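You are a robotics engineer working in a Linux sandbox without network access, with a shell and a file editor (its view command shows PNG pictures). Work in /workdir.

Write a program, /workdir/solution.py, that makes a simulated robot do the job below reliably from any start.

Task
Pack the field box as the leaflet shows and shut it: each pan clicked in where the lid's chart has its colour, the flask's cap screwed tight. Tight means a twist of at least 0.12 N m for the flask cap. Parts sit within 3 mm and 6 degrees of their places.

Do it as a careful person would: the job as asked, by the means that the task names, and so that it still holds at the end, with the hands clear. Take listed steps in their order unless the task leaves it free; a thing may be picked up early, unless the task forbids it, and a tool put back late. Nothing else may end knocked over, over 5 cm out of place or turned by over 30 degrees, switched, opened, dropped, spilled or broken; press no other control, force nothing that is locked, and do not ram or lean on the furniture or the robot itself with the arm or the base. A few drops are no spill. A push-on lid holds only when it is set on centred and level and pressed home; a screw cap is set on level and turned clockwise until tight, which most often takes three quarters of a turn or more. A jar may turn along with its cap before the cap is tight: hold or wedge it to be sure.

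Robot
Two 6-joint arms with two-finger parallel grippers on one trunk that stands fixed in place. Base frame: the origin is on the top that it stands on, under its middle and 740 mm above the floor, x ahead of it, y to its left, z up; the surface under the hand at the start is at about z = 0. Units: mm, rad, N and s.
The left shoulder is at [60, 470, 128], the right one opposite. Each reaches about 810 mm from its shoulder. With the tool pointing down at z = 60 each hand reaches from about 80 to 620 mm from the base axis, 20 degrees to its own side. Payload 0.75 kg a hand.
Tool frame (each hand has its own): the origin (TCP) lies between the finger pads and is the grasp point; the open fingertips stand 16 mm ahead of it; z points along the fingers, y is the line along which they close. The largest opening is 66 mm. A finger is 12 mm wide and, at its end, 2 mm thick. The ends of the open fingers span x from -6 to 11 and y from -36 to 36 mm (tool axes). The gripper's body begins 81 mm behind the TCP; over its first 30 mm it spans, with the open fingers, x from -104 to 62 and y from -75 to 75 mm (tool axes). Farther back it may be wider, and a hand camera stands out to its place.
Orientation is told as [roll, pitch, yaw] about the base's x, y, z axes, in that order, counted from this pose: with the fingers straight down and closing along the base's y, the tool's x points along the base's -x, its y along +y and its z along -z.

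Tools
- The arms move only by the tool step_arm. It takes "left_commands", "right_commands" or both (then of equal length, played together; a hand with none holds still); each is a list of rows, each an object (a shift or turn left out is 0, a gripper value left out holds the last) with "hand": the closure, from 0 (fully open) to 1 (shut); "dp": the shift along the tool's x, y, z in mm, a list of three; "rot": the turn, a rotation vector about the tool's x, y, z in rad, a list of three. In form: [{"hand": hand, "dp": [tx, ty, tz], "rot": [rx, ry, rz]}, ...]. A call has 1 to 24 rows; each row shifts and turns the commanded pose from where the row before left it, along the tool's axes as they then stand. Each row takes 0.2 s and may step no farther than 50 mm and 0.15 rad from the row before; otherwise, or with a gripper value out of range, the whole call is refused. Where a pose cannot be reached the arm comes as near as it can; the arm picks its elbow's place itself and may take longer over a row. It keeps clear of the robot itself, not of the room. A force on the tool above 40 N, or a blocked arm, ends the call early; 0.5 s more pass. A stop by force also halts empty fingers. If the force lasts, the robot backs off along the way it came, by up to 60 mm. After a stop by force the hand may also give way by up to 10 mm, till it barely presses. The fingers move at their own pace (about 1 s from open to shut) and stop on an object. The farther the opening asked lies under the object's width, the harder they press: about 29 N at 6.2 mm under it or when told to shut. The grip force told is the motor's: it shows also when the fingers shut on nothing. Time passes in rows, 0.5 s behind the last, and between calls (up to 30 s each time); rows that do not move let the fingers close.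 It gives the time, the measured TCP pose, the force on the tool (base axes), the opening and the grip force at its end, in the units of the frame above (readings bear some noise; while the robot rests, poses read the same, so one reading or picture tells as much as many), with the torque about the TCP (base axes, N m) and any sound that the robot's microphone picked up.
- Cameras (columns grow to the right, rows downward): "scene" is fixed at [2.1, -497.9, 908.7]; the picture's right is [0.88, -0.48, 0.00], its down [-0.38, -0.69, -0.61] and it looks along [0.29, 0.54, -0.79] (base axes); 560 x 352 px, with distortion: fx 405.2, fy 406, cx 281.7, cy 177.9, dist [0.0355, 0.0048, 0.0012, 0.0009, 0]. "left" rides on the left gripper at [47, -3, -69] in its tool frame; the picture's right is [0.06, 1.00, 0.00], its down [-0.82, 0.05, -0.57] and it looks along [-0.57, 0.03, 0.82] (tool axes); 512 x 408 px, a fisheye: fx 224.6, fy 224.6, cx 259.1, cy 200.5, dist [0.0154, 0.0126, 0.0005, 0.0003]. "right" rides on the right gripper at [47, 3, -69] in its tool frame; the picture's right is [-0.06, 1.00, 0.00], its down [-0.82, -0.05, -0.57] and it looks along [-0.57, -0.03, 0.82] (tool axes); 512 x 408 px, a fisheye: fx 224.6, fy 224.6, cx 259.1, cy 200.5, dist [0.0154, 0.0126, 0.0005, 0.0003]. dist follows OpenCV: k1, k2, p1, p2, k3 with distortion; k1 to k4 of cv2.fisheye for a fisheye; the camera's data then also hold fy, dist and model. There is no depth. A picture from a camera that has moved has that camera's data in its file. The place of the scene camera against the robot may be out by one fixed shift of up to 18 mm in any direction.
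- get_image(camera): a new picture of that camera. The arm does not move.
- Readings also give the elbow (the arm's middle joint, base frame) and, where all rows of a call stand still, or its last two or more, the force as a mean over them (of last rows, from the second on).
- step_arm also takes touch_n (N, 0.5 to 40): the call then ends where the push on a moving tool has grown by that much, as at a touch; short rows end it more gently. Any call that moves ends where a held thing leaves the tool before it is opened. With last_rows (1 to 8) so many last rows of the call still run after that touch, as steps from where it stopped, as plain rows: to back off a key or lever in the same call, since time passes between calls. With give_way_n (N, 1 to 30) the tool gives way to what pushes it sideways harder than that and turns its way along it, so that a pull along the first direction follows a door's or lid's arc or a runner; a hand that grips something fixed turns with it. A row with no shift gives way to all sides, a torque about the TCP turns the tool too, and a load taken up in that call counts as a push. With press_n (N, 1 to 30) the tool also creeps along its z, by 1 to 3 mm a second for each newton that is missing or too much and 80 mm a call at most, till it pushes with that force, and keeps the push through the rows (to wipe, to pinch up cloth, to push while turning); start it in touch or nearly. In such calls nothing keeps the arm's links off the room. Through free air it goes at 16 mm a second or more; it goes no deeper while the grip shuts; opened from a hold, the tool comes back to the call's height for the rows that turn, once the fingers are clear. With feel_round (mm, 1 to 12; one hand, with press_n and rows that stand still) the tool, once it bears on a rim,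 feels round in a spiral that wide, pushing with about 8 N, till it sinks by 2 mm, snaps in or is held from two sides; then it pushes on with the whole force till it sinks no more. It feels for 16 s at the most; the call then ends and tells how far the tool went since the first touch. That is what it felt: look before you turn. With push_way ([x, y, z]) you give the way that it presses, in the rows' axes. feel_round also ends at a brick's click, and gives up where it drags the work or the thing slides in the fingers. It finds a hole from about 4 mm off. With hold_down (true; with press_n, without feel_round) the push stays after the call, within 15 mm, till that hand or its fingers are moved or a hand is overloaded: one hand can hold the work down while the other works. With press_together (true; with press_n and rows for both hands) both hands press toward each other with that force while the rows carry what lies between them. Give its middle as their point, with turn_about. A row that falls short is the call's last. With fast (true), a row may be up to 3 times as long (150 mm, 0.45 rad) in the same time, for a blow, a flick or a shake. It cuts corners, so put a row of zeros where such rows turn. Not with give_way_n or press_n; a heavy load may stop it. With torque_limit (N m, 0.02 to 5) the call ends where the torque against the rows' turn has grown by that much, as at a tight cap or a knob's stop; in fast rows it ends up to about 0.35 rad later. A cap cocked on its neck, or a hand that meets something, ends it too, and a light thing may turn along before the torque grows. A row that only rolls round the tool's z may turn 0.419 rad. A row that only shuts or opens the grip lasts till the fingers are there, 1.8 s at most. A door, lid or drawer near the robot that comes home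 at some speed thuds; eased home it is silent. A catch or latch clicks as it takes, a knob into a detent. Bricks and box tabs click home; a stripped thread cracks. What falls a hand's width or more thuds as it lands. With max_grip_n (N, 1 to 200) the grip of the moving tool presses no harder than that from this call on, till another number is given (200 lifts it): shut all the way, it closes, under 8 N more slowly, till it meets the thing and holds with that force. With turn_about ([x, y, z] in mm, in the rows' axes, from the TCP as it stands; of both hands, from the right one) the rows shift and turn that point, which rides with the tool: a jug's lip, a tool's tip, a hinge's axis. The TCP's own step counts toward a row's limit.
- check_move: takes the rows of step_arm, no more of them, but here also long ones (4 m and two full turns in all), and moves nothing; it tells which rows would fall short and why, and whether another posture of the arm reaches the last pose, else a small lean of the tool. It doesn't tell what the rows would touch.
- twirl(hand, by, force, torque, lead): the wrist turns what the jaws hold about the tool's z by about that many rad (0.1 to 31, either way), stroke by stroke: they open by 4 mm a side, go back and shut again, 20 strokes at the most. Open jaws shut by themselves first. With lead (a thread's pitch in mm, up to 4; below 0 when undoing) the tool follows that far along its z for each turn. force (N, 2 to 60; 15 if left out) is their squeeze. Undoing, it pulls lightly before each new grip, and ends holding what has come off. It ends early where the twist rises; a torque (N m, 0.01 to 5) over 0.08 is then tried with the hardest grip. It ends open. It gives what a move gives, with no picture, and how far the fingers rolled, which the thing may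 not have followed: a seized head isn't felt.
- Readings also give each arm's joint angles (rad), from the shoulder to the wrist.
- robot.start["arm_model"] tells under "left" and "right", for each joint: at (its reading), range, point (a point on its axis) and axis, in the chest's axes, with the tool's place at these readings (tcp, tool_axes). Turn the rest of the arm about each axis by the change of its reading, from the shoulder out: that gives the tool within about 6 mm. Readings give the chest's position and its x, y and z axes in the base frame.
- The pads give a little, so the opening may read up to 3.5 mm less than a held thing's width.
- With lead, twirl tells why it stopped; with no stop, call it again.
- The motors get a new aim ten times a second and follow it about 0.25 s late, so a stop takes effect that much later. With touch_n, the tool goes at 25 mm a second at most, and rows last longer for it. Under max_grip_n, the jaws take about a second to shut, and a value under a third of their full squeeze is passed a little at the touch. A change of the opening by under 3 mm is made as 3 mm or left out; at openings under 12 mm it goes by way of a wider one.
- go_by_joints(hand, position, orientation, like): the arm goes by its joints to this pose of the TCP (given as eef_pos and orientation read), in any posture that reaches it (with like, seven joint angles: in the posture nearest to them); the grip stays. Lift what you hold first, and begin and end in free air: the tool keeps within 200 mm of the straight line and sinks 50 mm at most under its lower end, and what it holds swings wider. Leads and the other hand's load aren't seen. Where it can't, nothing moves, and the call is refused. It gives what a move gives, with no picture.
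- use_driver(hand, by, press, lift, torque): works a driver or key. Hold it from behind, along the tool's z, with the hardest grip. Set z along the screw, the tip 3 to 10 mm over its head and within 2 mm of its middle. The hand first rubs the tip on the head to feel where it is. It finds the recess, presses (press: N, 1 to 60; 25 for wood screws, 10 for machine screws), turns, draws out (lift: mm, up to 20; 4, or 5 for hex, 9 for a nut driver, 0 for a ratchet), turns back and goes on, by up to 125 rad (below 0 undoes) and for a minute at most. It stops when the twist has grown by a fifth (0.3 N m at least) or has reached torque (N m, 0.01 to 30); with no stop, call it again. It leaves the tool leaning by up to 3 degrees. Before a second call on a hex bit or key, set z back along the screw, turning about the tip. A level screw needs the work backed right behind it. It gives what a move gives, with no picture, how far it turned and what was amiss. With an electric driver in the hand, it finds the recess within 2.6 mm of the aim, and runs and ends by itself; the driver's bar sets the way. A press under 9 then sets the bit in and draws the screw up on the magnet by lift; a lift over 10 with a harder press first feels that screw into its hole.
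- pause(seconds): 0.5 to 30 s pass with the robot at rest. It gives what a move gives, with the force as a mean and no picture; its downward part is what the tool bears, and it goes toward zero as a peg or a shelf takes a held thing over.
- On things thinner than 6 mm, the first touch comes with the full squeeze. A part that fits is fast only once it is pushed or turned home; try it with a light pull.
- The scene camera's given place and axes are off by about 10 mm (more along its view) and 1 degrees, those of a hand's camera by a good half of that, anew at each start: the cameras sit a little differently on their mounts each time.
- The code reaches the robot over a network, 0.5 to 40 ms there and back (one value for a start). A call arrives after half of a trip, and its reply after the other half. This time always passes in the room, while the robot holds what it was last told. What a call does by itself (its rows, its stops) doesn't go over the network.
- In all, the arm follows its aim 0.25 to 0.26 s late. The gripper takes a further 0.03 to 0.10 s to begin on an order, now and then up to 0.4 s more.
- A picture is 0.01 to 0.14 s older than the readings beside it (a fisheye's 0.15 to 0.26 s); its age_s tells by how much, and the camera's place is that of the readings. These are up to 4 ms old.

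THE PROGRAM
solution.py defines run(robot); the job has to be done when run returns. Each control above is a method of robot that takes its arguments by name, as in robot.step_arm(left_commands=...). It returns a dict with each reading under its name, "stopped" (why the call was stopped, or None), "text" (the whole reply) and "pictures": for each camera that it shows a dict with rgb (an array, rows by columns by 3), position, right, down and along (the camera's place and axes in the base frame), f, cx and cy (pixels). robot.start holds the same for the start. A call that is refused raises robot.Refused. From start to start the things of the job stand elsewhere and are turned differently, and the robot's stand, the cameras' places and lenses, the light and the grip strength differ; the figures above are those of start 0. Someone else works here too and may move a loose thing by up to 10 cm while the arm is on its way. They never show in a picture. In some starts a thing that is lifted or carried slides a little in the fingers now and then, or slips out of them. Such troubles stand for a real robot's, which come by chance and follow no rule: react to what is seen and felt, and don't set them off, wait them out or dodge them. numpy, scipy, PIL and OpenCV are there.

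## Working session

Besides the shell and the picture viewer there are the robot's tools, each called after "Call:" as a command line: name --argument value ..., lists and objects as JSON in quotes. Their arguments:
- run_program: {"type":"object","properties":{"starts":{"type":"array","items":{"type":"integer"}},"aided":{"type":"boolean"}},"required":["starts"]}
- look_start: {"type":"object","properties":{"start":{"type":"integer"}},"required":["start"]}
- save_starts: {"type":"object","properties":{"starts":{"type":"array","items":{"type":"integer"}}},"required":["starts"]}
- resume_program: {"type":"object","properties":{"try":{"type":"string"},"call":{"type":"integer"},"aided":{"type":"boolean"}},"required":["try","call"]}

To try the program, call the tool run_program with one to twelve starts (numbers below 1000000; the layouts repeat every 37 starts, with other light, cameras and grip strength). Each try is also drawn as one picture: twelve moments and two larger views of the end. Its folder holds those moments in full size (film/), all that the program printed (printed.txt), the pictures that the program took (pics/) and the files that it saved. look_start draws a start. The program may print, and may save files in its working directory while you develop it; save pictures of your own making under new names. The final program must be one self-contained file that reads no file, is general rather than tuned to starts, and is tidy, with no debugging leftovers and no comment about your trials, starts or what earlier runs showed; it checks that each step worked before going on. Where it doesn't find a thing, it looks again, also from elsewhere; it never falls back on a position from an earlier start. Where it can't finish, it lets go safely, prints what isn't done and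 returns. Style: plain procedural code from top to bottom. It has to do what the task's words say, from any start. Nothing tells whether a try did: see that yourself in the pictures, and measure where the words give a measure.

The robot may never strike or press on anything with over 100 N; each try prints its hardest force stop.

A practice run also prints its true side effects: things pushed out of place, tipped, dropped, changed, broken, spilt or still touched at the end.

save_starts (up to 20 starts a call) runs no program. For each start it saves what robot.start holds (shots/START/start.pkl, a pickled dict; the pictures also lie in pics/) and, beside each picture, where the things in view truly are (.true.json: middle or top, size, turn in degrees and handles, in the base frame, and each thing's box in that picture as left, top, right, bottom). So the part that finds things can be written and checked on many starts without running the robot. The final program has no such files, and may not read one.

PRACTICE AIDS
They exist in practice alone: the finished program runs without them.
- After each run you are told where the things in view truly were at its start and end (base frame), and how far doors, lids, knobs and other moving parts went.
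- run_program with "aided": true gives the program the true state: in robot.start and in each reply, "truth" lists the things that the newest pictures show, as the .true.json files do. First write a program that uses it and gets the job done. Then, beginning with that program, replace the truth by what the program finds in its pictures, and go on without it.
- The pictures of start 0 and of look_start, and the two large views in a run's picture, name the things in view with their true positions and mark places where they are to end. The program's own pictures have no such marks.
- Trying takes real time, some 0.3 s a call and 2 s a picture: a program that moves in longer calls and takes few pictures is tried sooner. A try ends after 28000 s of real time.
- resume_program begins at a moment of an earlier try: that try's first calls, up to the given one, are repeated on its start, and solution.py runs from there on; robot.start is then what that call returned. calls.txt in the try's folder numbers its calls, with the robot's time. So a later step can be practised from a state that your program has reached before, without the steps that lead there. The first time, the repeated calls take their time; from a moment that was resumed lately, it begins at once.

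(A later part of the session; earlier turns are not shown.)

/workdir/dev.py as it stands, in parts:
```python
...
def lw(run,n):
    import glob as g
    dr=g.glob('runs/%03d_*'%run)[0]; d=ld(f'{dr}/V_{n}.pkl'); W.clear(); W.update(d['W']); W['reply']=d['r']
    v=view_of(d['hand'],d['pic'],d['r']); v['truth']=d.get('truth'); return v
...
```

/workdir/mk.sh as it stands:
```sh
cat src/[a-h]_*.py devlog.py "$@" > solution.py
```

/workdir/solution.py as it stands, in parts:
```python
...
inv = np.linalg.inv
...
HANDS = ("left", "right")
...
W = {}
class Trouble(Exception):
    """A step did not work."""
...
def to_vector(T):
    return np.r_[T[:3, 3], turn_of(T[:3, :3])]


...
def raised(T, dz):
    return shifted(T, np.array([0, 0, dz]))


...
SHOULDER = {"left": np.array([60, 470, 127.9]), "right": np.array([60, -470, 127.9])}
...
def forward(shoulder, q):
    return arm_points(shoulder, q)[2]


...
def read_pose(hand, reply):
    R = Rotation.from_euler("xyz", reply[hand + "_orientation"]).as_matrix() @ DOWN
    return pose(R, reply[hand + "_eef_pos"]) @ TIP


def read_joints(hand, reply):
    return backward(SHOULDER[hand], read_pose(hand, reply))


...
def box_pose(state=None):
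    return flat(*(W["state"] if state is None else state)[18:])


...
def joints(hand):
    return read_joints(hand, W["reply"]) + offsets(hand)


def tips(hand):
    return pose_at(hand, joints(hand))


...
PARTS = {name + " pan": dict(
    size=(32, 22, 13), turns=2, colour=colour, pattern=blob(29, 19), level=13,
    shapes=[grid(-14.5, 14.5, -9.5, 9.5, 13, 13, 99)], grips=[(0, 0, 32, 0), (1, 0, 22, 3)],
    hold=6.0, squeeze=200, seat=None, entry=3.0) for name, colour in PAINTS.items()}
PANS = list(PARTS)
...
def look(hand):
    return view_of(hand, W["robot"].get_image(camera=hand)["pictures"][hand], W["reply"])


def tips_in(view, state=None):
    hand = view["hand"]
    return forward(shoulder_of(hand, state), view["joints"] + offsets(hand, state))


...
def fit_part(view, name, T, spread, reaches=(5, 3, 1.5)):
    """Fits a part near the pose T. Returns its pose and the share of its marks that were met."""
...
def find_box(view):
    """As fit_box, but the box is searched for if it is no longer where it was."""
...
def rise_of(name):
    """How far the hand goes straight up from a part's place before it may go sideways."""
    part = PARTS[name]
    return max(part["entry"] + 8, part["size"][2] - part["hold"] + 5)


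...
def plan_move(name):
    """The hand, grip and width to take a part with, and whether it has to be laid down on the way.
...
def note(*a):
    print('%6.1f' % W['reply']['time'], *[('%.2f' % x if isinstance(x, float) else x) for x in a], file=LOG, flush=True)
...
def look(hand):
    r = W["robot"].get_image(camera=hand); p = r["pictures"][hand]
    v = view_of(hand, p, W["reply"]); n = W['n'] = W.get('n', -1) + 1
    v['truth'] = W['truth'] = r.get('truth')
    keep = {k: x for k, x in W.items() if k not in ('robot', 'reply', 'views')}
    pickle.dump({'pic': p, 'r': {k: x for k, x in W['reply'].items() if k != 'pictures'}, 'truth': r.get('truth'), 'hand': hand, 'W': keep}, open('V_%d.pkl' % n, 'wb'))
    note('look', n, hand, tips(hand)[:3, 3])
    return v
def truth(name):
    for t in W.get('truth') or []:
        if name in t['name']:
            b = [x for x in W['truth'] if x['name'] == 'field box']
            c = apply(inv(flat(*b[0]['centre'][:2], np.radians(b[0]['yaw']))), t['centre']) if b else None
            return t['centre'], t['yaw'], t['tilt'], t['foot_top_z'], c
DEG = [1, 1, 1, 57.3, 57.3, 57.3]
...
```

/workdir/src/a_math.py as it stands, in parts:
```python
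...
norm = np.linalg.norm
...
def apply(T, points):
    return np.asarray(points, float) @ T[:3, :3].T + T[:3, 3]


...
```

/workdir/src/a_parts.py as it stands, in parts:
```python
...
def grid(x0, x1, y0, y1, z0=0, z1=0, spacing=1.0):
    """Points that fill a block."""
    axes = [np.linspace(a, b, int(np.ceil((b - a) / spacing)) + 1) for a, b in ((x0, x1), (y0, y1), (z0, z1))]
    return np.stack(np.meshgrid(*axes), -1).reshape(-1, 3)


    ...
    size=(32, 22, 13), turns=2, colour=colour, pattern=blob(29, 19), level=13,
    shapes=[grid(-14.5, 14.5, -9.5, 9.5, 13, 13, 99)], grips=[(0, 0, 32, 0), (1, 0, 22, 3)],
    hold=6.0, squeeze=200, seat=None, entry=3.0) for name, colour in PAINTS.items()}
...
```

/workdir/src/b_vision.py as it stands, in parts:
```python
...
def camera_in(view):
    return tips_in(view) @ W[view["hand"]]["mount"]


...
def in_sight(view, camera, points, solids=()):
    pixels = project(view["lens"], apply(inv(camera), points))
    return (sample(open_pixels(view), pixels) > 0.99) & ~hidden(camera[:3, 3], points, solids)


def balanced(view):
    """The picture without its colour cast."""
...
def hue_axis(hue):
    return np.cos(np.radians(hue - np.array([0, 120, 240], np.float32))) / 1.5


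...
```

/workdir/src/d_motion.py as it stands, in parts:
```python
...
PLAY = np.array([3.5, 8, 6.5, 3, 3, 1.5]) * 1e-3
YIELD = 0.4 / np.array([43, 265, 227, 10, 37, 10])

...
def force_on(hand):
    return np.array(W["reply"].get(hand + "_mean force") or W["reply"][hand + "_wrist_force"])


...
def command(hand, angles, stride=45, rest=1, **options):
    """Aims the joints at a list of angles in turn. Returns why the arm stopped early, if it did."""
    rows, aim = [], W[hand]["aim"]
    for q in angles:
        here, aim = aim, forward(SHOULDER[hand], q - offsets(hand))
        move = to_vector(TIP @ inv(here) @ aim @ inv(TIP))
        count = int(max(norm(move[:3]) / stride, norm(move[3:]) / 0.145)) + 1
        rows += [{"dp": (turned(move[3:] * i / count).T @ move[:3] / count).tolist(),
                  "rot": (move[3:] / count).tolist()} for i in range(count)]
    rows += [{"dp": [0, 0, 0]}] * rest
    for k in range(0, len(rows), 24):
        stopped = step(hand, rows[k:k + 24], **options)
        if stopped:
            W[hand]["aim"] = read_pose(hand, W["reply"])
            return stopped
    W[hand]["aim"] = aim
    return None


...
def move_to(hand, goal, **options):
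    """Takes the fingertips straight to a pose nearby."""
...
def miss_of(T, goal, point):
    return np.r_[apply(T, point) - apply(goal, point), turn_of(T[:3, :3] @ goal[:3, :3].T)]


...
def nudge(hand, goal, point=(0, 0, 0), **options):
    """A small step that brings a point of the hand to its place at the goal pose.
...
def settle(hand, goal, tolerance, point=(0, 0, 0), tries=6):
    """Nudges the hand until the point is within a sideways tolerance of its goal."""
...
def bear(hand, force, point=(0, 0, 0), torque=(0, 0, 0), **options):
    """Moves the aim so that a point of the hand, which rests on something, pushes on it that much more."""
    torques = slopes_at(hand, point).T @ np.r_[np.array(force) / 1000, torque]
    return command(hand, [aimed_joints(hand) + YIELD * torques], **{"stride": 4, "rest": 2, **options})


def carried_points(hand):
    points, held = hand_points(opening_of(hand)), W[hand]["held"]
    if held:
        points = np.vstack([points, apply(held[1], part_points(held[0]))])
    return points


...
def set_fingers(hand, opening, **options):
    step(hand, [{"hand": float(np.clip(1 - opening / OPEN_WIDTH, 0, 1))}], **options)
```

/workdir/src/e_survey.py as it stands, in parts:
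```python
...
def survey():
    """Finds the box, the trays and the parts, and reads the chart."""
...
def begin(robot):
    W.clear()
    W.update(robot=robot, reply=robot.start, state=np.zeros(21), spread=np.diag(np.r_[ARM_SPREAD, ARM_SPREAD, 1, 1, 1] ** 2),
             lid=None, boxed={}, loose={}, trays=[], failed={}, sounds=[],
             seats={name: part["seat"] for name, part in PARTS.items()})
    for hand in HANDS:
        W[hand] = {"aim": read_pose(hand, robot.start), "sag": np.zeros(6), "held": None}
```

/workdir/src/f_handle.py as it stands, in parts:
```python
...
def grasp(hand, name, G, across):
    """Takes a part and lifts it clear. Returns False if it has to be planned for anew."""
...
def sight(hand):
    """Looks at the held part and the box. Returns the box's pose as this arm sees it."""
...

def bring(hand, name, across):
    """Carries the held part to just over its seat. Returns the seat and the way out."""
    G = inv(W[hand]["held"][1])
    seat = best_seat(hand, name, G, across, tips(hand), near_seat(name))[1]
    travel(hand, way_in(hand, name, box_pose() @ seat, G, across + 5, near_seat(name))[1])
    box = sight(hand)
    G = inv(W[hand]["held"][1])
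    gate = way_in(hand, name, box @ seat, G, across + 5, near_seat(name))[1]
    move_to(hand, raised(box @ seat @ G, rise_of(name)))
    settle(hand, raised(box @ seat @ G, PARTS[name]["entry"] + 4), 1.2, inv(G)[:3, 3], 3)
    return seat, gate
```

```bash
cd /workdir; grep -v "settle\|look\|sight" runs/019*/log.txt | cut -c1-900; grep -c settle runs/019*/log.txt
```

```text
   0.0 path 0 20.00 [20. 20.]
   2.2 path 0 20.00 [20. 20.]
   4.0 path 0 20.00 [20. 20.]
   6.7 path 0 20.00 [20. 20.]
   9.2 path 0 20.00 [20. 20.]
  11.0 path 0 20.00 [20. 20.]
  13.6 path 0 20.00 [20. 20.]
  17.4 path 0 20.00 [20. 20.]
  22.7 chart [1. 1. 1. 1. 1. 1. 1. 1. 1. 0.] [0 1 2 3 4 5 6 7 8 9]
  22.7 path 0 20.00 [20. 20.]
  26.8 chart [1. 1. 1. 1. 1. 1. 1. 1. 1. 1.] [0 1 2 3 4 5 6 7 8 9]
  26.8 path 0 20.00 [20. 20.]
  33.2 path 0 20.00 [20. 20.]
  36.6 path 0 20.00 [20. 20.]
  38.2 survey [  0.     0.    -0.    -0.01   0.01  -0.09   0.48   0.44  -0.12  -0.    -0.01   0.     0.02   0.01  -0.04  -0.03  -1.04   0.3  258.75  17.89   4.74] {'lemon pan': (1.0, array([117.14, 336.32,   0.67])), 'tangerine pan': (0.98, array([297.99, 281.54,   5.05])), 'vermilion pan': (0.95, array([ 99.88, 272.43,  -0.13])), 'opera pan': (0.92, array([381.85, 336.58,   5.83])), 'mauve pan': (0.98, array([300.04, 394.  ,   2.7 ])), 'azure pan': (0.98, array([298.33, 225.59,   3.35])), 'lagoon pan': (0.97, array([215.85, 394.89,   1.7 ])), 'leaf green pan': (0.94, array([299.65, 337.56,   2.92])), 'earth brown pan': (0.98, array([383.1 , 395.39,   1.83])), 'black pan': (0.99, array([239.02, 345.52,   1.46])), 'flask': (0.96, array([ 368.99, -185.96,   -1.24])), 'cap': (0.95, array([ 369.57, -267.51,    4.49])), 'sponge': (0.67, array([ 378.81, -341.98,   -3.23])), 'tube': (0.67, arra
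  38.2 plan lagoon pan 0.12 0.12 ('left', 0) [ 0.    3.5   6.    2.22 -2.22 -0.  ] None
  38.2 path 0 20.00 [20. 20.]
  66.7 path 0 1.15 [20.   17.79]
  70.3 seen lagoon pan 0.99 [-1.89 -1.33  0.79] ([216.0, 394.0, 11.0], -94.0, 0, [4.0, 17.0], array([-374.27,  -29.96,   11.  ]))
  74.3 closed 30.80 27.00
  76.1 path 4 7.26 [20. 20.]
  88.0 TRY 0 0 [ 0.02 -0.26  4.83  0.21 -0.27 -0.12]
  89.1    z 2 [ 0.02 -0.26  4.73  0.21 -0.27 -0.12] [-1.2   1.47  0.75]
  90.2    z 0.50 [-0.2   0.52  4.8   0.45 -0.18 -0.12] [0.13 0.98 1.36]
  91.3    f 4 [ 0.12  0.32  2.93  0.21 -0.27 -0.29] [-0.89  1.5   0.8 ]
  92.5    f 4 [-0.06  0.66  2.31  0.32 -0.28 -0.29] [ 0.31 -0.69  1.54]
  92.5    seen [ 0.02  0.15  2.3   0.29 -0.05 -0.15]
  99.0 TRY 1 0 [ 0.61 -0.07  6.02  0.36 -0.47  0.29]
 100.2    z 2 [ 1.46 -0.5   3.27  0.11 -0.61  0.3 ] [-1.02  2.12  0.45]
 101.3    z 0.50 [ 1.03 -0.73  2.88 -0.   -0.6  -0.05] [-0.86  0.85  1.14]
 102.4    f 4 [ 1.02 -0.75  1.38 -0.   -0.6  -0.04] [-0.79  0.34  1.4 ]
 103.5    f 4 [ 0.83 -0.3   1.06  0.12 -0.62 -0.16] [-0.25 -0.76  4.09]
 103.5    seen [-0.42 -0.07  1.    0.18 -0.49 -0.39]
 106.4 TRY -1 0 [-1.18  0.42  4.96  0.32 -0.21  0.07]
 107.5    z 2 [-1.55 -0.02  3.87  0.21 -0.09  0.01] [-0.08  0.4   1.48]
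 108.6    z 0.50 [-1.4   0.17  2.28  0.2  -0.2   0.01] [-0.31  0.25  1.37]
 109.8    f 4 [-1.4   0.16  1.58  0.2  -0.2   0.02] [ 0.34 -0.22  1.67]
 110.9    f 4 [-1.41 -0.04  0.98  0.2  -0.2   0.02] [-0.3   0.35  3.98]
 110.9    seen [ 0.42 -0.37  1.07  0.17 -0.22  0.39]
 112.8 TRY 1.70 0 [ 1.75 -0.13  5.39  0.26 -0.53  0.26]
 114.0    z 2 [ 1.2   0.74  4.25  0.45 -0.37  0.16] [-0.04  0.09  1.07]
 115.1    z 0.50 [ 1.18  0.22  1.99  0.36 -0.66  0.04] [-0.69  1.34  1.  ]
 116.2    f 4 [ 1.05  0.54  1.57  0.43 -0.55  0.05] [-0.15 -0.28  1.81]
 117.3    f 4 [ 1.47  0.06  1.    0.25 -0.64  0.04] [-1.    0.53  2.21]
 117.3    seen [ 0.01 -0.52  1.12  0.24 -0.48 -0.3 ]
 123.8 TRY -1.70 0 [-0.9   0.82  5.3   0.41 -0.5   0.2 ]
 124.9    z 2 [-2.94  0.06  3.88  0.18  0.04 -0.02] [-0.49  1.25  1.03]
 126.0    z 0.50 [-2.92  1.22  3.16  0.57 -0.24 -0.19] [-0.68  0.02  1.88]
 127.2    f 4 [-2.92  1.22  3.16  0.57 -0.24 -0.19] [-1.04  1.59  7.74]
 128.3    f 4 [-2.91  1.32  3.16  0.57 -0.24 -0.19] [-1.93  2.26  7.36]
 128.3    seen [-2.76  1.58  3.04  0.65  0.14 -0.09]
 132.1 TRY 2.50 0 [ 2.95 -0.13  4.52 -0.53 -0.53 -0.29]
 133.2    z 2 [ 2.91 -0.25  2.46 -0.83 -0.61  0.12] [-1.61  2.74  2.56]
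 134.3    z 0.50 [ 1.61  0.26  1.16 -0.47  0.17  0.18] [ 2.17 -3.79  2.51]
 135.4    f 4 [ 1.71  0.13  1.02 -0.22  0.37  0.25] [ 2.12 -4.04  4.2 ]
 136.6    f 4 [ 1.86 -0.08  0.98  0.08  0.45  0.14] [ 2.56 -4.97  4.03]
 136.6    seen [ 0.19 -0.52  1.04 -0.04  0.28 -0.14]
 141.3 TRY -2.50 0 [-2.72 -0.4   4.23  0.01  0.15  0.02]
 142.4    z 2 [-3.    1.49  3.86  0.54  0.27  0.15] [ 0.58 -0.6   1.38]
 143.5    z 0.50 [-3.13  1.25  2.97  0.43  0.27 -0.25] [-0.86  2.25  3.87]
 144.6    f 4 [-3.13  1.25  2.97  0.43  0.27 -0.25] [-0.32 -0.02  6.03]
 145.7    f 4 [-3.05  1.02  2.98  0.38  0.28 -0.37] [-0.07  0.51  5.03]
 145.7    seen [-2.94  1.    2.95  0.38  0.22 -0.43]
 148.6 TRY 0 1 [ 0.11  0.95  5.29  0.47 -0.37 -0.03]
 149.7    z 2 [-0.39  0.8   3.21  0.3  -0.34  0.08] [-0.28  0.3   1.16]
 150.8    z 0.50 [ 0.25  0.86  1.42  0.28 -0.46  0.14] [-0.42  1.33  1.28]
 151.9    f 4 [ 0.26  1.05  1.12  0.28 -0.46  0.14] [ 0.75 -0.99  2.69]
 153.0    f 4 [ 0.12  1.37  0.9   0.35 -0.35  0.15] [ 0.81 -1.12  8.82]
 153.0    seen [ 0.31  0.33  1.11  0.48 -0.53  0.  ]
 158.7 TRY 0 -1 [ 0.08 -0.51  4.17  0.62 -0.25  0.23]
 159.8    z 2 [-0.09 -0.22  3.06  0.65 -0.15 -0.34] [-0.55  1.78  0.95]
 160.9    z 0.50 [-0.05 -0.46  2.48  0.52 -0.25 -0.34] [-0.82  1.29  1.16]
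 162.0    f 4 [-0.19 -0.24  2.26  0.59 -0.14 -0.34] [ 0.01 -0.17  1.61]
 163.2    f 4 [-0.16 -0.54  1.28  0.37  0.01 -0.34] [-0.34 -0.21  1.87]
 163.2    seen [ 0.02 -0.53  1.1   0.29 -0.08 -0.58]
 167.9 TRY 0 1.70 [ 0.01  1.97  4.42  0.6   0.29 -0.13]
 169.0    z 2 [ 0.21  1.19  1.58  0.19  0.23 -0.13] [-0.82  2.71  0.69]
 170.1    z 0.50 [-0.23  1.9   0.85  0.41  0.21  0.28] [-1.33  2.59  4.12]
 171.2    f 4 [-0.3   1.94  0.85  0.31  0.4   0.28] [-1.36  2.68  5.96]
 172.4    f 4 [-0.16  1.94  0.86  0.3   0.28  0.28] [-1.56  3.53  8.33]
 172.4    seen [-0.29  0.49  1.02  0.4   0.34  0.18]
 177.1 TRY 0 -1.70 [-0.27 -1.59  4.76 -0.56 -0.14 -0.14]
 178.2    z 2 [ 0.46 -2.09  2.44 -0.39 -0.04  0.04] [ 1.2  -3.83  0.57]
 179.3    z 0.50 [-0.08 -2.37  1.03 -0.38  0.02  0.05] [-0.9   1.78  3.9 ]
 180.4    f 4 [-0.02 -2.17  0.92 -0.31  0.13  0.05] [-1.22  1.42  5.94]
 181.5    f 4 [ 0.01 -2.06  0.82 -0.32  0.07 -0.01] [-2.41  3.28  8.4 ]
 181.5    seen [-0.45  0.15  0.89 -0.29  0.11  0.23]
 184.4 TRY 0 2.50 [ 0.28  2.75  4.18 -0.03 -0.22  0.05]
 185.5    z 2 [-0.06  3.4   3.25  0.1  -0.06 -0.01] [-0.74  1.39  4.87]
 186.7    z 0.50 [-0.05  3.49  3.25  0.1  -0.06  0.11] [-1.    1.47  8.73]
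 187.8    f 4 [-0.05  3.49  3.25  0.1  -0.06  0.11] [-2.72  4.48  8.6 ]
 188.9    f 4 [-0.05  3.49  3.15  0.1  -0.06  0.11] [-0.81  1.48 11.58]
 188.9    seen [-0.13  3.33  3.18  0.04  0.03  0.13]
 195.4 TRY 0 -2.50 [-0.78 -1.43  5.29  0.69  0.53 -0.13]
 196.6    z 2 [-0.19 -2.01  5.24  0.48  0.27 -0.08] [-1.63  3.63  0.  ]
 197.7    z 0.50 [-0.67 -1.49  3.94  0.48  0.27 -0.08] [-0.93  1.82  0.86]
 198.8    f 4 [-0.78 -0.83  3.61  0.66  0.37 -0.02] [-0.51  0.13  1.42]
 199.9    f 4 [-0.79 -0.74  2.61  0.67  0.36 -0.13] [-0.39  0.02  3.83]
 199.9    seen [-1.74  1.87  2.47  0.73  0.27 -0.12]
 206.5 TRY 0 3.30 [-0.34  3.17  4.83  0.28  0.03  0.26]
 207.6    z 2 [ 0.34  6.21  4.26  1.01 -0.17  0.16] [-0.91  0.67  1.13]
 208.7    z 0.50 [-0.17  5.49  2.98  0.69  0.04  0.04] [-1.25  1.76  2.56]
 209.8    f 4 [-0.18  5.39  2.98  0.69  0.04  0.04] [-0.9   1.91  3.43]
 210.9    f 4 [-0.18  5.39  2.98  0.69  0.04  0.04] [-0.8   0.49  6.57]
 210.9    seen [1.16 3.72 2.9  0.69 0.21 0.1 ]
 213.8 TRY 0 -3.30 [-0.27 -2.95  4.24 -0.14 -0.1   0.14]
 214.9    z 2 [ 1.1  -2.46  3.57 -0.06 -0.52  0.03] [-1.42  1.92  0.84]
 216.1    z 0.50 [ 0.59 -2.78  2.78 -0.18 -0.5   0.03] [-2.73  3.93  2.99]
 217.2    f 4 [ 0.49 -2.68  2.78 -0.18 -0.5   0.03] [-1.95  2.78  3.73]
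 218.3    f 4 [ 0.46 -2.54  2.75 -0.05 -0.4   0.15] [-1.09  0.87 10.69]
 218.3    seen [ 0.62 -2.51  2.95 -0.08 -0.53  0.19]
81
```

```bash
cd /workdir
python3 - <<'EOF'
s=open('src/d_motion.py').read()
s=s.replace('''            W[hand]["aim"] = read_pose(hand, W["reply"])
            return stopped''','''            W[hand]["aim"] = forward(SHOULDER[hand], read_joints(hand, W["reply"]) + W[hand]["sag"])
            return stopped''')
s=s.replace('YIELD = 0.4 /','YIELD = 0.55 /')
s=s.replace('''def carried_points(hand):''','''def lower(hand, goal, point=(0, 0, 0), limit=5.0):
    """Goes down to a pose until the hand is there or rests on something. Returns how far above it ends."""
    sag, idle = W[hand]["sag"], force_on(hand)[2]
    for _ in range(12):
        height = miss_of(tips(hand), goal, point)[2]
        if height < 0.3 or force_on(hand)[2] - idle > limit:
            break
        stopped = nudge(hand, raised(goal, max(-0.7, height - 5)), point, rest=2)
        note("  lower", miss_of(tips(hand), goal, point) * DEG, force_on(hand))  #dev
        if stopped:
            break
    W[hand]["sag"] = sag
    return miss_of(tips(hand), goal, point)[2]


def relax(hand):
    """Takes the push off the hand where it stands."""
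    command(hand, [joints(hand) + W[hand]["sag"]])


def carried_points(hand):''')
open('src/d_motion.py','w').write(s)
EOF
cat >> src/f_handle.py <<'EOF'


def snapped(since):
    return any("snap" in sound or "click" in sound for sound in W["sounds"][since:])


def press_home(hand, point, most):
    """Pushes down harder and harder, until something snaps in or gives way. Returns whether it snapped."""
    since, start = len(W["sounds"]), tips(hand)
    for _ in range(10):
        lack = most - force_on(hand)[2]
        if lack < 1 or miss_of(tips(hand), start, point)[2] < -3.5:
            break
        stopped = bear(hand, [0, 0, -np.clip(lack, 4, 10)], point)
        note("  press", miss_of(tips(hand), start, point)[:3], force_on(hand))  #dev
        if stopped or snapped(since):
            break
    relax(hand)
    return snapped(since)


def let_go(hand, across):
    name, H = W[hand]["held"]
    set_fingers(hand, across + 5)
    W[hand]["held"] = None
    return tips(hand) @ H


def put_in(hand, name, across):
    """Sets the held part into its seat, lets go and backs off."""
    seat, gate = bring(hand, name, across)
    entry, since = PARTS[name]["entry"], len(W["sounds"])
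    for attempt in range(5):
        goal = sight(hand) @ seat @ inv(W[hand]["held"][1])
        point = W[hand]["held"][1][:3, 3]
        note("hover", miss_of(tips(hand), goal, point) * DEG, to_vector(inv(W[hand]["held"][1])), truth(name))  #dev
        settle(hand, raised(goal, entry + 2), 0.7, point)
        height = lower(hand, goal, point)
        if height < entry - 0.9:
            break
        move_to(hand, raised(goal, entry + 4), learn=0)
    else:
        raise Trouble("the %s does not go into its place" % name)
    if name in PANS and not snapped(since):
        press_home(hand, point, 27)
    else:
        relax(hand)
    goal = tips(hand)
    if name not in PANS: sight(hand); note("down", truth(name))  #dev
    W["boxed"][name] = inv(box_pose()) @ let_go(hand, across)
    move_to(hand, raised(goal, rise_of(name)), learn=0)
    if name in PANS and not snapped(since):
        set_fingers(hand, 0)
        top = raised(goal, PARTS[name]["size"][2] - PARTS[name]["hold"])
        lower(hand, raised(top, -3))
        press_home(hand, (4, 0, 0), 37)
        move_to(hand, raised(goal, rise_of(name)), learn=0)
        set_fingers(hand, across + 5)
    move_to(hand, gate)
    view = look(hand)
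    W["boxed"][name] = seat
    box = tips_in(view) @ inv(find_box(view))
    T, share = fit_part(view, name, box @ seat, [2, 2, 2, 0.1, 0.1, 0.1], (4, 2, 1))
    note("after", name, snapped(since), share, to_vector(inv(box @ seat) @ T) * DEG, truth(name))  #dev
EOF
cat > exp2.py <<'EOF'

def run(robot):
    begin(robot); survey()
    for name in ['tangerine pan', 'opera pan', 'black pan', 'flask', 'sponge', 'tube', 'brush', 'eraser', 'insert']:
        note('=====', name)
        try:
            for i in range(3):
                h, index, G, across, spot = plan_move(name)
                if grasp(h, name, G, across): break
            put_in(h, name, across)
        except Exception as e:
            import traceback; note(traceback.format_exc()[-600:]); 
            if any(W[h]['held'] for h in HANDS): return
EOF
sh mk.sh exp2.py; python3 -c "import ast;ast.parse(open('solution.py').read())"
```

```text
(no output)
```

Call:
run_program --starts '[34]' --aided true

```text
start 34: the program ran to its end; ended at 107 s after 67 calls; force stops 0; side effects: fb tangerine is still touched; picture: runs/020_start34/film.png
truly, at the start (base frame, mm): field box middle [259.0, 21.0, 16.0], turned -88.0 degrees; white gouache tube middle [384.0, 227.0, 12.0], turned -87.0 degrees; water flask middle [370.0, -191.0, 18.0], turned -87.0 degrees; pocket sponge middle [379.0, -340.0, 15.0], turned -82.0 degrees; pink eraser middle [384.0, 282.0, 12.0], turned 0.0 degrees; pocket brush middle [204.0, -275.0, 18.0], turned -87.0 degrees; mixing insert middle [280.0, -271.0, 10.0], turned -87.0 degrees; lemon pan middle [118.0, 336.0, 7.0], turned -93.0 degrees; tangerine pan middle [300.0, 282.0, 11.0], turned -86.0 degrees; vermilion pan middle [101.0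, 271.0, 7.0], turned -106.0 degrees; opera pan middle [384.0, 338.0, 11.0], turned -96.0 degrees; mauve pan middle [300.0, 394.0, 11.0], turned -84.0 degrees; azure pan middle [300.0, 226.0, 11.0], turned -89.0 degrees; lagoon pan middle [216.0, 394.0, 11.0], turned -94.0 degrees; leaf green pan middle [300.0, 338.0, 11.0], turned -82.0 degrees; earth brown pan middle [384.0, 394.0, 11.0], turned -87.0 degrees
truly, at the end (base frame, mm): field box middle [260.0, 17.0, 16.0], turned -89.0 degrees; white gouache tube middle [384.0, 227.0, 12.0], turned -87.0 degrees; water flask middle [370.0, -191.0, 18.0], turned -87.0 degrees; pocket sponge middle [379.0, -340.0, 15.0], turned -82.0 degrees; pink eraser middle [384.0, 282.0, 12.0], turned 0.0 degrees; pocket brush middle [204.0, -275.0, 18.0], turned -87.0 degrees; mixing insert middle [280.0, -271.0, 10.0], turned -87.0 degrees; lemon pan middle [118.0, 336.0, 7.0], turned -93.0 degrees; tangerine pan middle [298.0, 91.0, 15.0], turned -88.0 degrees; vermilion pan middle [101.0, 271.0, 7.0], turned -106.0 degrees; opera pan middle [384.0, 338.0, 11.0], turned -96.0 degrees; azure pan middle [300.0, 226.0, 11.0], turned -89.0 degrees; earth brown pan middle [384.0, 394.0, 11.0], turned -87.0 degrees; lamp black pan middle [239.0, 345.0, 11.0], turned 133.0 degrees; flask cap middle [375.0, -266.0, 10.0], turned 93.0 degrees; field box lid middle [379.0, 20.0, 78.0], turned to 108.0 degrees (shut 0.0, open 108.0)
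truly, parts that move: field box lid turns from 0 (shut) to 108 (open) degrees: 108 at the start, 108 to 108 on the way, 108 at the end
```

```bash
cd /workdir; grep -v "settle\|path 0 20" runs/020*/log.txt | tail -n +13 | cut -c1-210
```

```text
  38.0 ===== tangerine pan
  38.0 plan tangerine pan 0.19 0.19 ('left', 7) [-0.   -3.5   6.    2.22  2.22  0.  ] None
  64.4 path 0 13.40 [20. 20.]
  69.0 look 9 left [300.81 278.53  54.16]
  69.0 seen tangerine pan 0.99 [-2.26  0.69  0.09] ([300.0, 282.0, 11.0], -86.0, 0, [4.0, 17.0], array([-259.41,   50.08,   11.  ]))
  73.0 closed 30.80 27.00
  74.8 path 7 1.50 [20.   19.71]
  78.3 look 10 left [271.18 111.01  52.9 ]
  78.3 sight 1.00 [-0.13 -0.65  0.29 -0.24  0.05 -0.4 ] (114, 122, array([-0.08,  1.24, -0.61,  0.5 , -0.45, -1.12]))
  81.4 look 11 left [291.64  91.65  17.27]
  81.4 sight 1.00 [-0.02 -0.01  0.01 -0.01  0.14 -0.18] (99, 113, array([ 0.34,  0.88,  0.06,  0.26,  0.37, -0.66]))
  81.4 hover [ 0.47  1.38  6.39  0.49  0.74 -0.22] [ 0.16 -2.86  5.85 -2.21 -2.23 -0.01] ([297.0, 96.0, 17.0], -88.0, 1, [10.0, 24.0], array([-73.63,  40.59,  17.  ]))
  85.5   lower [ 0.87 -1.07  2.14 -0.2  -0.38 -0.29] [ 1.43 -2.36  7.3 ]
  86.4 look 12 left [292.35  90.74  15.74]
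  86.4 sight 1.00 [ 0.02 -0.01 -0.05  0.07 -0.01 -0.03] (95, 110, array([ 1.32, -0.29, -0.33,  0.43,  0.68, -0.23]))
  86.4 hover [-0.12  1.79  5.12  0.3   0.33  0.01] [ 0.13 -2.85  5.9   2.21  2.23  0.01] ([297.0, 95.0, 16.0], -88.0, 1, [9.0, 23.0], array([-73.63,  40.59,  16.  ]))
  90.4   lower [-0.08 -0.79  2.67 -0.22  0.31 -0.09] [-0.6   0.59  4.21]
  91.5   lower [ 0.19 -0.93  2.56 -0.12  0.13 -0.2 ] [-1.73  1.48  8.33]
  92.5 look 13 left [292.42  88.73  14.92]
  92.5 sight 1.00 [-0.02 -0.01 -0.    0.    0.11  0.01] (98, 111, array([ 2.22, -0.14, -0.06,  0.12,  0.26, -0.86]))
  92.5 hover [-0.2   1.22  4.08  0.16  0.29  0.01] [ 0.14 -2.84  5.91  2.21  2.23  0.01] ([298.0, 93.0, 14.0], -88.0, 1, [8.0, 21.0], array([-74.33,  39.3 ,  14.  ]))
  95.7   lower [-0.15  0.06  2.64 -0.47  0.44  0.02] [-0.81  1.52  4.73]
  96.6 look 14 left [292.21  88.21  15.93]
  96.6 sight 1.00 [ 0.01  0.03  0.06 -0.06  0.06 -0.04] (93, 111, array([ 1.62,  0.01, -0.02, -0.15,  0.4 , -0.57]))
  96.6 hover [-0.61  0.89  5.13  0.31  0.22 -0.02] [ 0.13 -2.87  5.84  2.21  2.23  0.01] ([297.0, 92.0, 15.0], -88.0, 1, [9.0, 22.0], array([-73.34,  38.29,  15.  ]))
  98.7   lower [ 0.49 -0.07  2.58  0.07  0.   -0.01] [-0.84  1.65  4.02]
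  99.8   lower [ 0.54 -0.13  2.5   0.18  0.11 -0.13] [-2.76  5.72  6.17]
 100.8 look 15 left [292.83  88.1   13.94]
 100.8 sight 1.00 [-0.01 -0.03 -0.05  0.05  0.02 -0.06] (101, 111, array([ 1.48, -0.05,  0.4 ,  0.5 ,  0.51,  0.11]))
 100.8 hover [-0.3   1.27  2.78  0.57  0.45 -0.23] [ 0.14 -2.84  5.89  2.21  2.23  0.01] ([297.0, 92.0, 14.0], -88.0, 1, [7.0, 20.0], array([-72.66,  39.56,  14.  ]))
 105.7   lower [ 0.19 -0.03  2.43 -0.17  0.5  -0.05] [-1.06  2.58  4.77]
 106.6 Traceback (most recent call last):
  File "solution.py", line 1471, in run
    put_in(h, name, across)
    ~~~~~~^^^^^^^^^^^^^^^^^
  File "solution.py", line 1415, in put_in
    raise Trouble("the %s does not go into its place" % name)
<run_path>.Trouble: the tangerine pan does not go into its place
```

```bash
cd /workdir; cat > tmp/t25.py <<'EOF'
exec(open('dev.py').read())
DEG=[1,1,1,57.3,57.3,57.3]
def ci(g,mode):
    def f(view,colour):
        rgb=balanced(view); ref=np.percentile(rgb[::4,::4],85); rgb=(rgb/ref)**g
        if colour[0] is None: w=np.full(3,1/3)
        elif mode==0: w=-hue_axis(colour[0])
        else:
            w=np.clip(-hue_axis(colour[0]),0,9); w=w/w.sum()
        return rgb@w.astype(np.float32)
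    return f
H={'lemon pan':0,'tangerine pan':1.1,'vermilion pan':0,'opera pan':1.1,'mauve pan':1.1,'azure pan':1.1}
for g,mode in ((1,0),(2.2,0),(1,1),(2.2,1)):
    print('gamma',g,'mode',mode); R={}
    for n in (17,23,29,35,41):
        v=lw(14,n); W['left']['held']=None; boxed=dict(W['boxed']); 
        names=list(H)[:len(boxed)+1]; W['boxed']={k:raised(W['seats'][k],1.5+H[k]) for k in names}
        g0=box_features
        def box_features(view): return g0(view)[:1]
        S=find_box(v); box_features=g0
        c0=contrast_image; contrast_image=ci(g,mode)
        for k in names:
            P=tips_in(v)@inv(S)@W['boxed'][k]
            T,sh=fit_part(v,k,P,[3,3,4,.003,.003,.05],(3,2,1))
            n_vis=in_sight(v,camera_in(v),apply(T,grid(-14,14,-9,9,13,13,4))).mean()
            if n_vis>.95: R.setdefault(k,[]).append(np.r_[to_vector(inv(P)@T)[2]/norm(camera_in(v)[2,3]-18)*100])
        contrast_image=c0
    for k,r in R.items(): print('  ',k,np.ravel(r))
EOF
python3 tmp/t25.py
```

```text
gamma 1 mode 0
   lemon pan [1.32 1.77 1.37]
   tangerine pan [1.67 1.8  2.13 1.12 0.42]
   vermilion pan [1.49 1.62 0.71 0.47]
   opera pan [2.3  1.89]
   mauve pan [0.82]
   azure pan [0.57]
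gamma 2.2 mode 0
   lemon pan [3.31 3.24 3.38]
   tangerine pan [4.71 4.34 4.36 4.26 3.09]
   vermilion pan [5.31 5.41 5.19 4.3 ]
   opera pan [4.13 3.95]
   mauve pan [5.3]
   azure pan [4.49]
gamma 1 mode 1
   lemon pan [-1.85  0.28 -3.67 -3.46]
   tangerine pan [ 0.15  0.68  0.88 -2.26 -1.25]
   vermilion pan [ 0.41  0.72 -1.7  -0.58]
   opera pan [ 0.43 -1.23]
   mauve pan [0.17]
   azure pan [-0.28]
gamma 2.2 mode 1
   lemon pan [-1.01  0.88 -2.98 -2.75]
   tangerine pan [ 0.94  1.22  1.37 -1.74 -0.67]
   vermilion pan [ 1.05  1.31 -1.1  -0.13]
   opera pan [ 0.77 -0.91]
   mauve pan [0.72]
   azure pan [0.36]
```

```bash
cd /workdir; python3 - <<'EOF'
s=open('src/a_parts.py').read()
s=s.replace('grid(-14.5, 14.5, -9.5, 9.5, 13, 13, 99)','grid(-14.65, 14.65, -9.63, 9.63, 13, 13, 99)')
open('src/a_parts.py','w').write(s)
s=open('src/f_handle.py').read()
a=s.index('    for attempt in range(5):'); b=s.index('    goal = tips(hand)\n')
s=s[:a]+'''    for attempt in range(5):
        goal, point = aim_at(hand, seat)
        settle(hand, raised(goal, entry + 2), 0.7, point)
        height = lower(hand, goal, point)
        if name not in PANS:
            relax(hand)
            if height < entry - 1.5:
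                break
        elif snapped(since) or press_home(hand, point, 27):
            break
        else:
            goal, point = aim_at(hand, seat)
            miss = miss_of(tips(hand), goal, point)
            if norm(miss[:2]) < 1.6 and miss[2] < entry - 0.5:
                break
        move_to(hand, raised(goal, entry + 4), learn=0)
    else:
        raise Trouble("the %s does not go into its place" % name)
'''+s[b:]
s=s.replace('''def bring(hand''','''def aim_at(hand, seat):
    """From a new picture, the pose that puts the held part on a seat, and the part's foot in the hand."""
    box = sight(hand)
    name, H = W[hand]["held"]
    note("hover", to_vector(inv(box @ seat) @ tips(hand) @ H) * DEG, (inv(H))[:3, 3], truth(name))  #dev
    return box @ seat @ inv(H), H[:3, 3]


def bring(hand''')
open('src/f_handle.py','w').write(s)
EOF
sh mk.sh exp2.py; python3 -c "import ast;ast.parse(open('solution.py').read())"
```

```text
(no output)
```

Call:
run_program --starts '[34]' --aided true

```text
start 34: the program ran to its end; ended at 411 s after 295 calls; force stops 0; side effects: none; picture: runs/021_start34/film.png
truly, at the start (base frame, mm): field box middle [259.0, 21.0, 16.0], turned -88.0 degrees; white gouache tube middle [384.0, 227.0, 12.0], turned -87.0 degrees; water flask middle [370.0, -191.0, 18.0], turned -87.0 degrees; pocket sponge middle [379.0, -340.0, 15.0], turned -82.0 degrees; pink eraser middle [384.0, 282.0, 12.0], turned 0.0 degrees; pocket brush middle [204.0, -275.0, 18.0], turned -87.0 degrees; mixing insert middle [280.0, -271.0, 10.0], turned -87.0 degrees; lemon pan middle [118.0, 336.0, 7.0], turned -93.0 degrees; tangerine pan middle [300.0, 282.0, 11.0], turned -86.0 degrees; vermilion pan middle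 [101.0, 271.0, 7.0], turned -106.0 degrees; opera pan middle [384.0, 338.0, 11.0], turned -96.0 degrees; mauve pan middle [300.0, 394.0, 11.0], turned -84.0 degrees; azure pan middle [300.0, 226.0, 11.0], turned -89.0 degrees; lagoon pan middle [216.0, 394.0, 11.0], turned -94.0 degrees; leaf green pan middle [300.0, 338.0, 11.0], turned -82.0 degrees; earth brown pan middle [384.0, 394.0, 11.0], turned -87.0 degrees
truly, at the end (base frame, mm): field box middle [260.0, 21.0, 16.0], turned -89.0 degrees; white gouache tube middle [286.0, -36.0, 13.0], turned -93.0 degrees; water flask middle [304.0, -83.0, 19.0], turned -179.0 degrees; pocket sponge middle [249.0, -84.0, 16.0], turned -89.0 degrees; pink eraser middle [208.0, -64.0, 13.0], turned -89.0 degrees; pocket brush middle [207.0, 64.0, 16.0], turned -88.0 degrees; mixing insert middle [248.0, -309.0, 10.0], turned -87.0 degrees; lemon pan middle [118.0, 336.0, 7.0], turned -93.0 degrees; tangerine pan middle [299.0, 94.0, 12.0], turned -89.0 degrees; vermilion pan middle [101.0, 271.0, 7.0], turned -106.0 degrees; opera pan middle [300.0, 41.0, 12.0], turned -89.0 degrees; mauve pan middle [300.0, 394.0, 11.0], turned -84.0 degrees; azure pan middle [300.0, 226.0, 11.0], turned -89.0 degrees; lagoon pan middle [216.0, 394.0, 11.0], turned -94.0 degrees; leaf green pan middle [300.0, 338.0, 11.0], turned -82.0 degrees; earth brown pan middle [384.0, 394.0, 11.0], turned -87.0 degrees
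```

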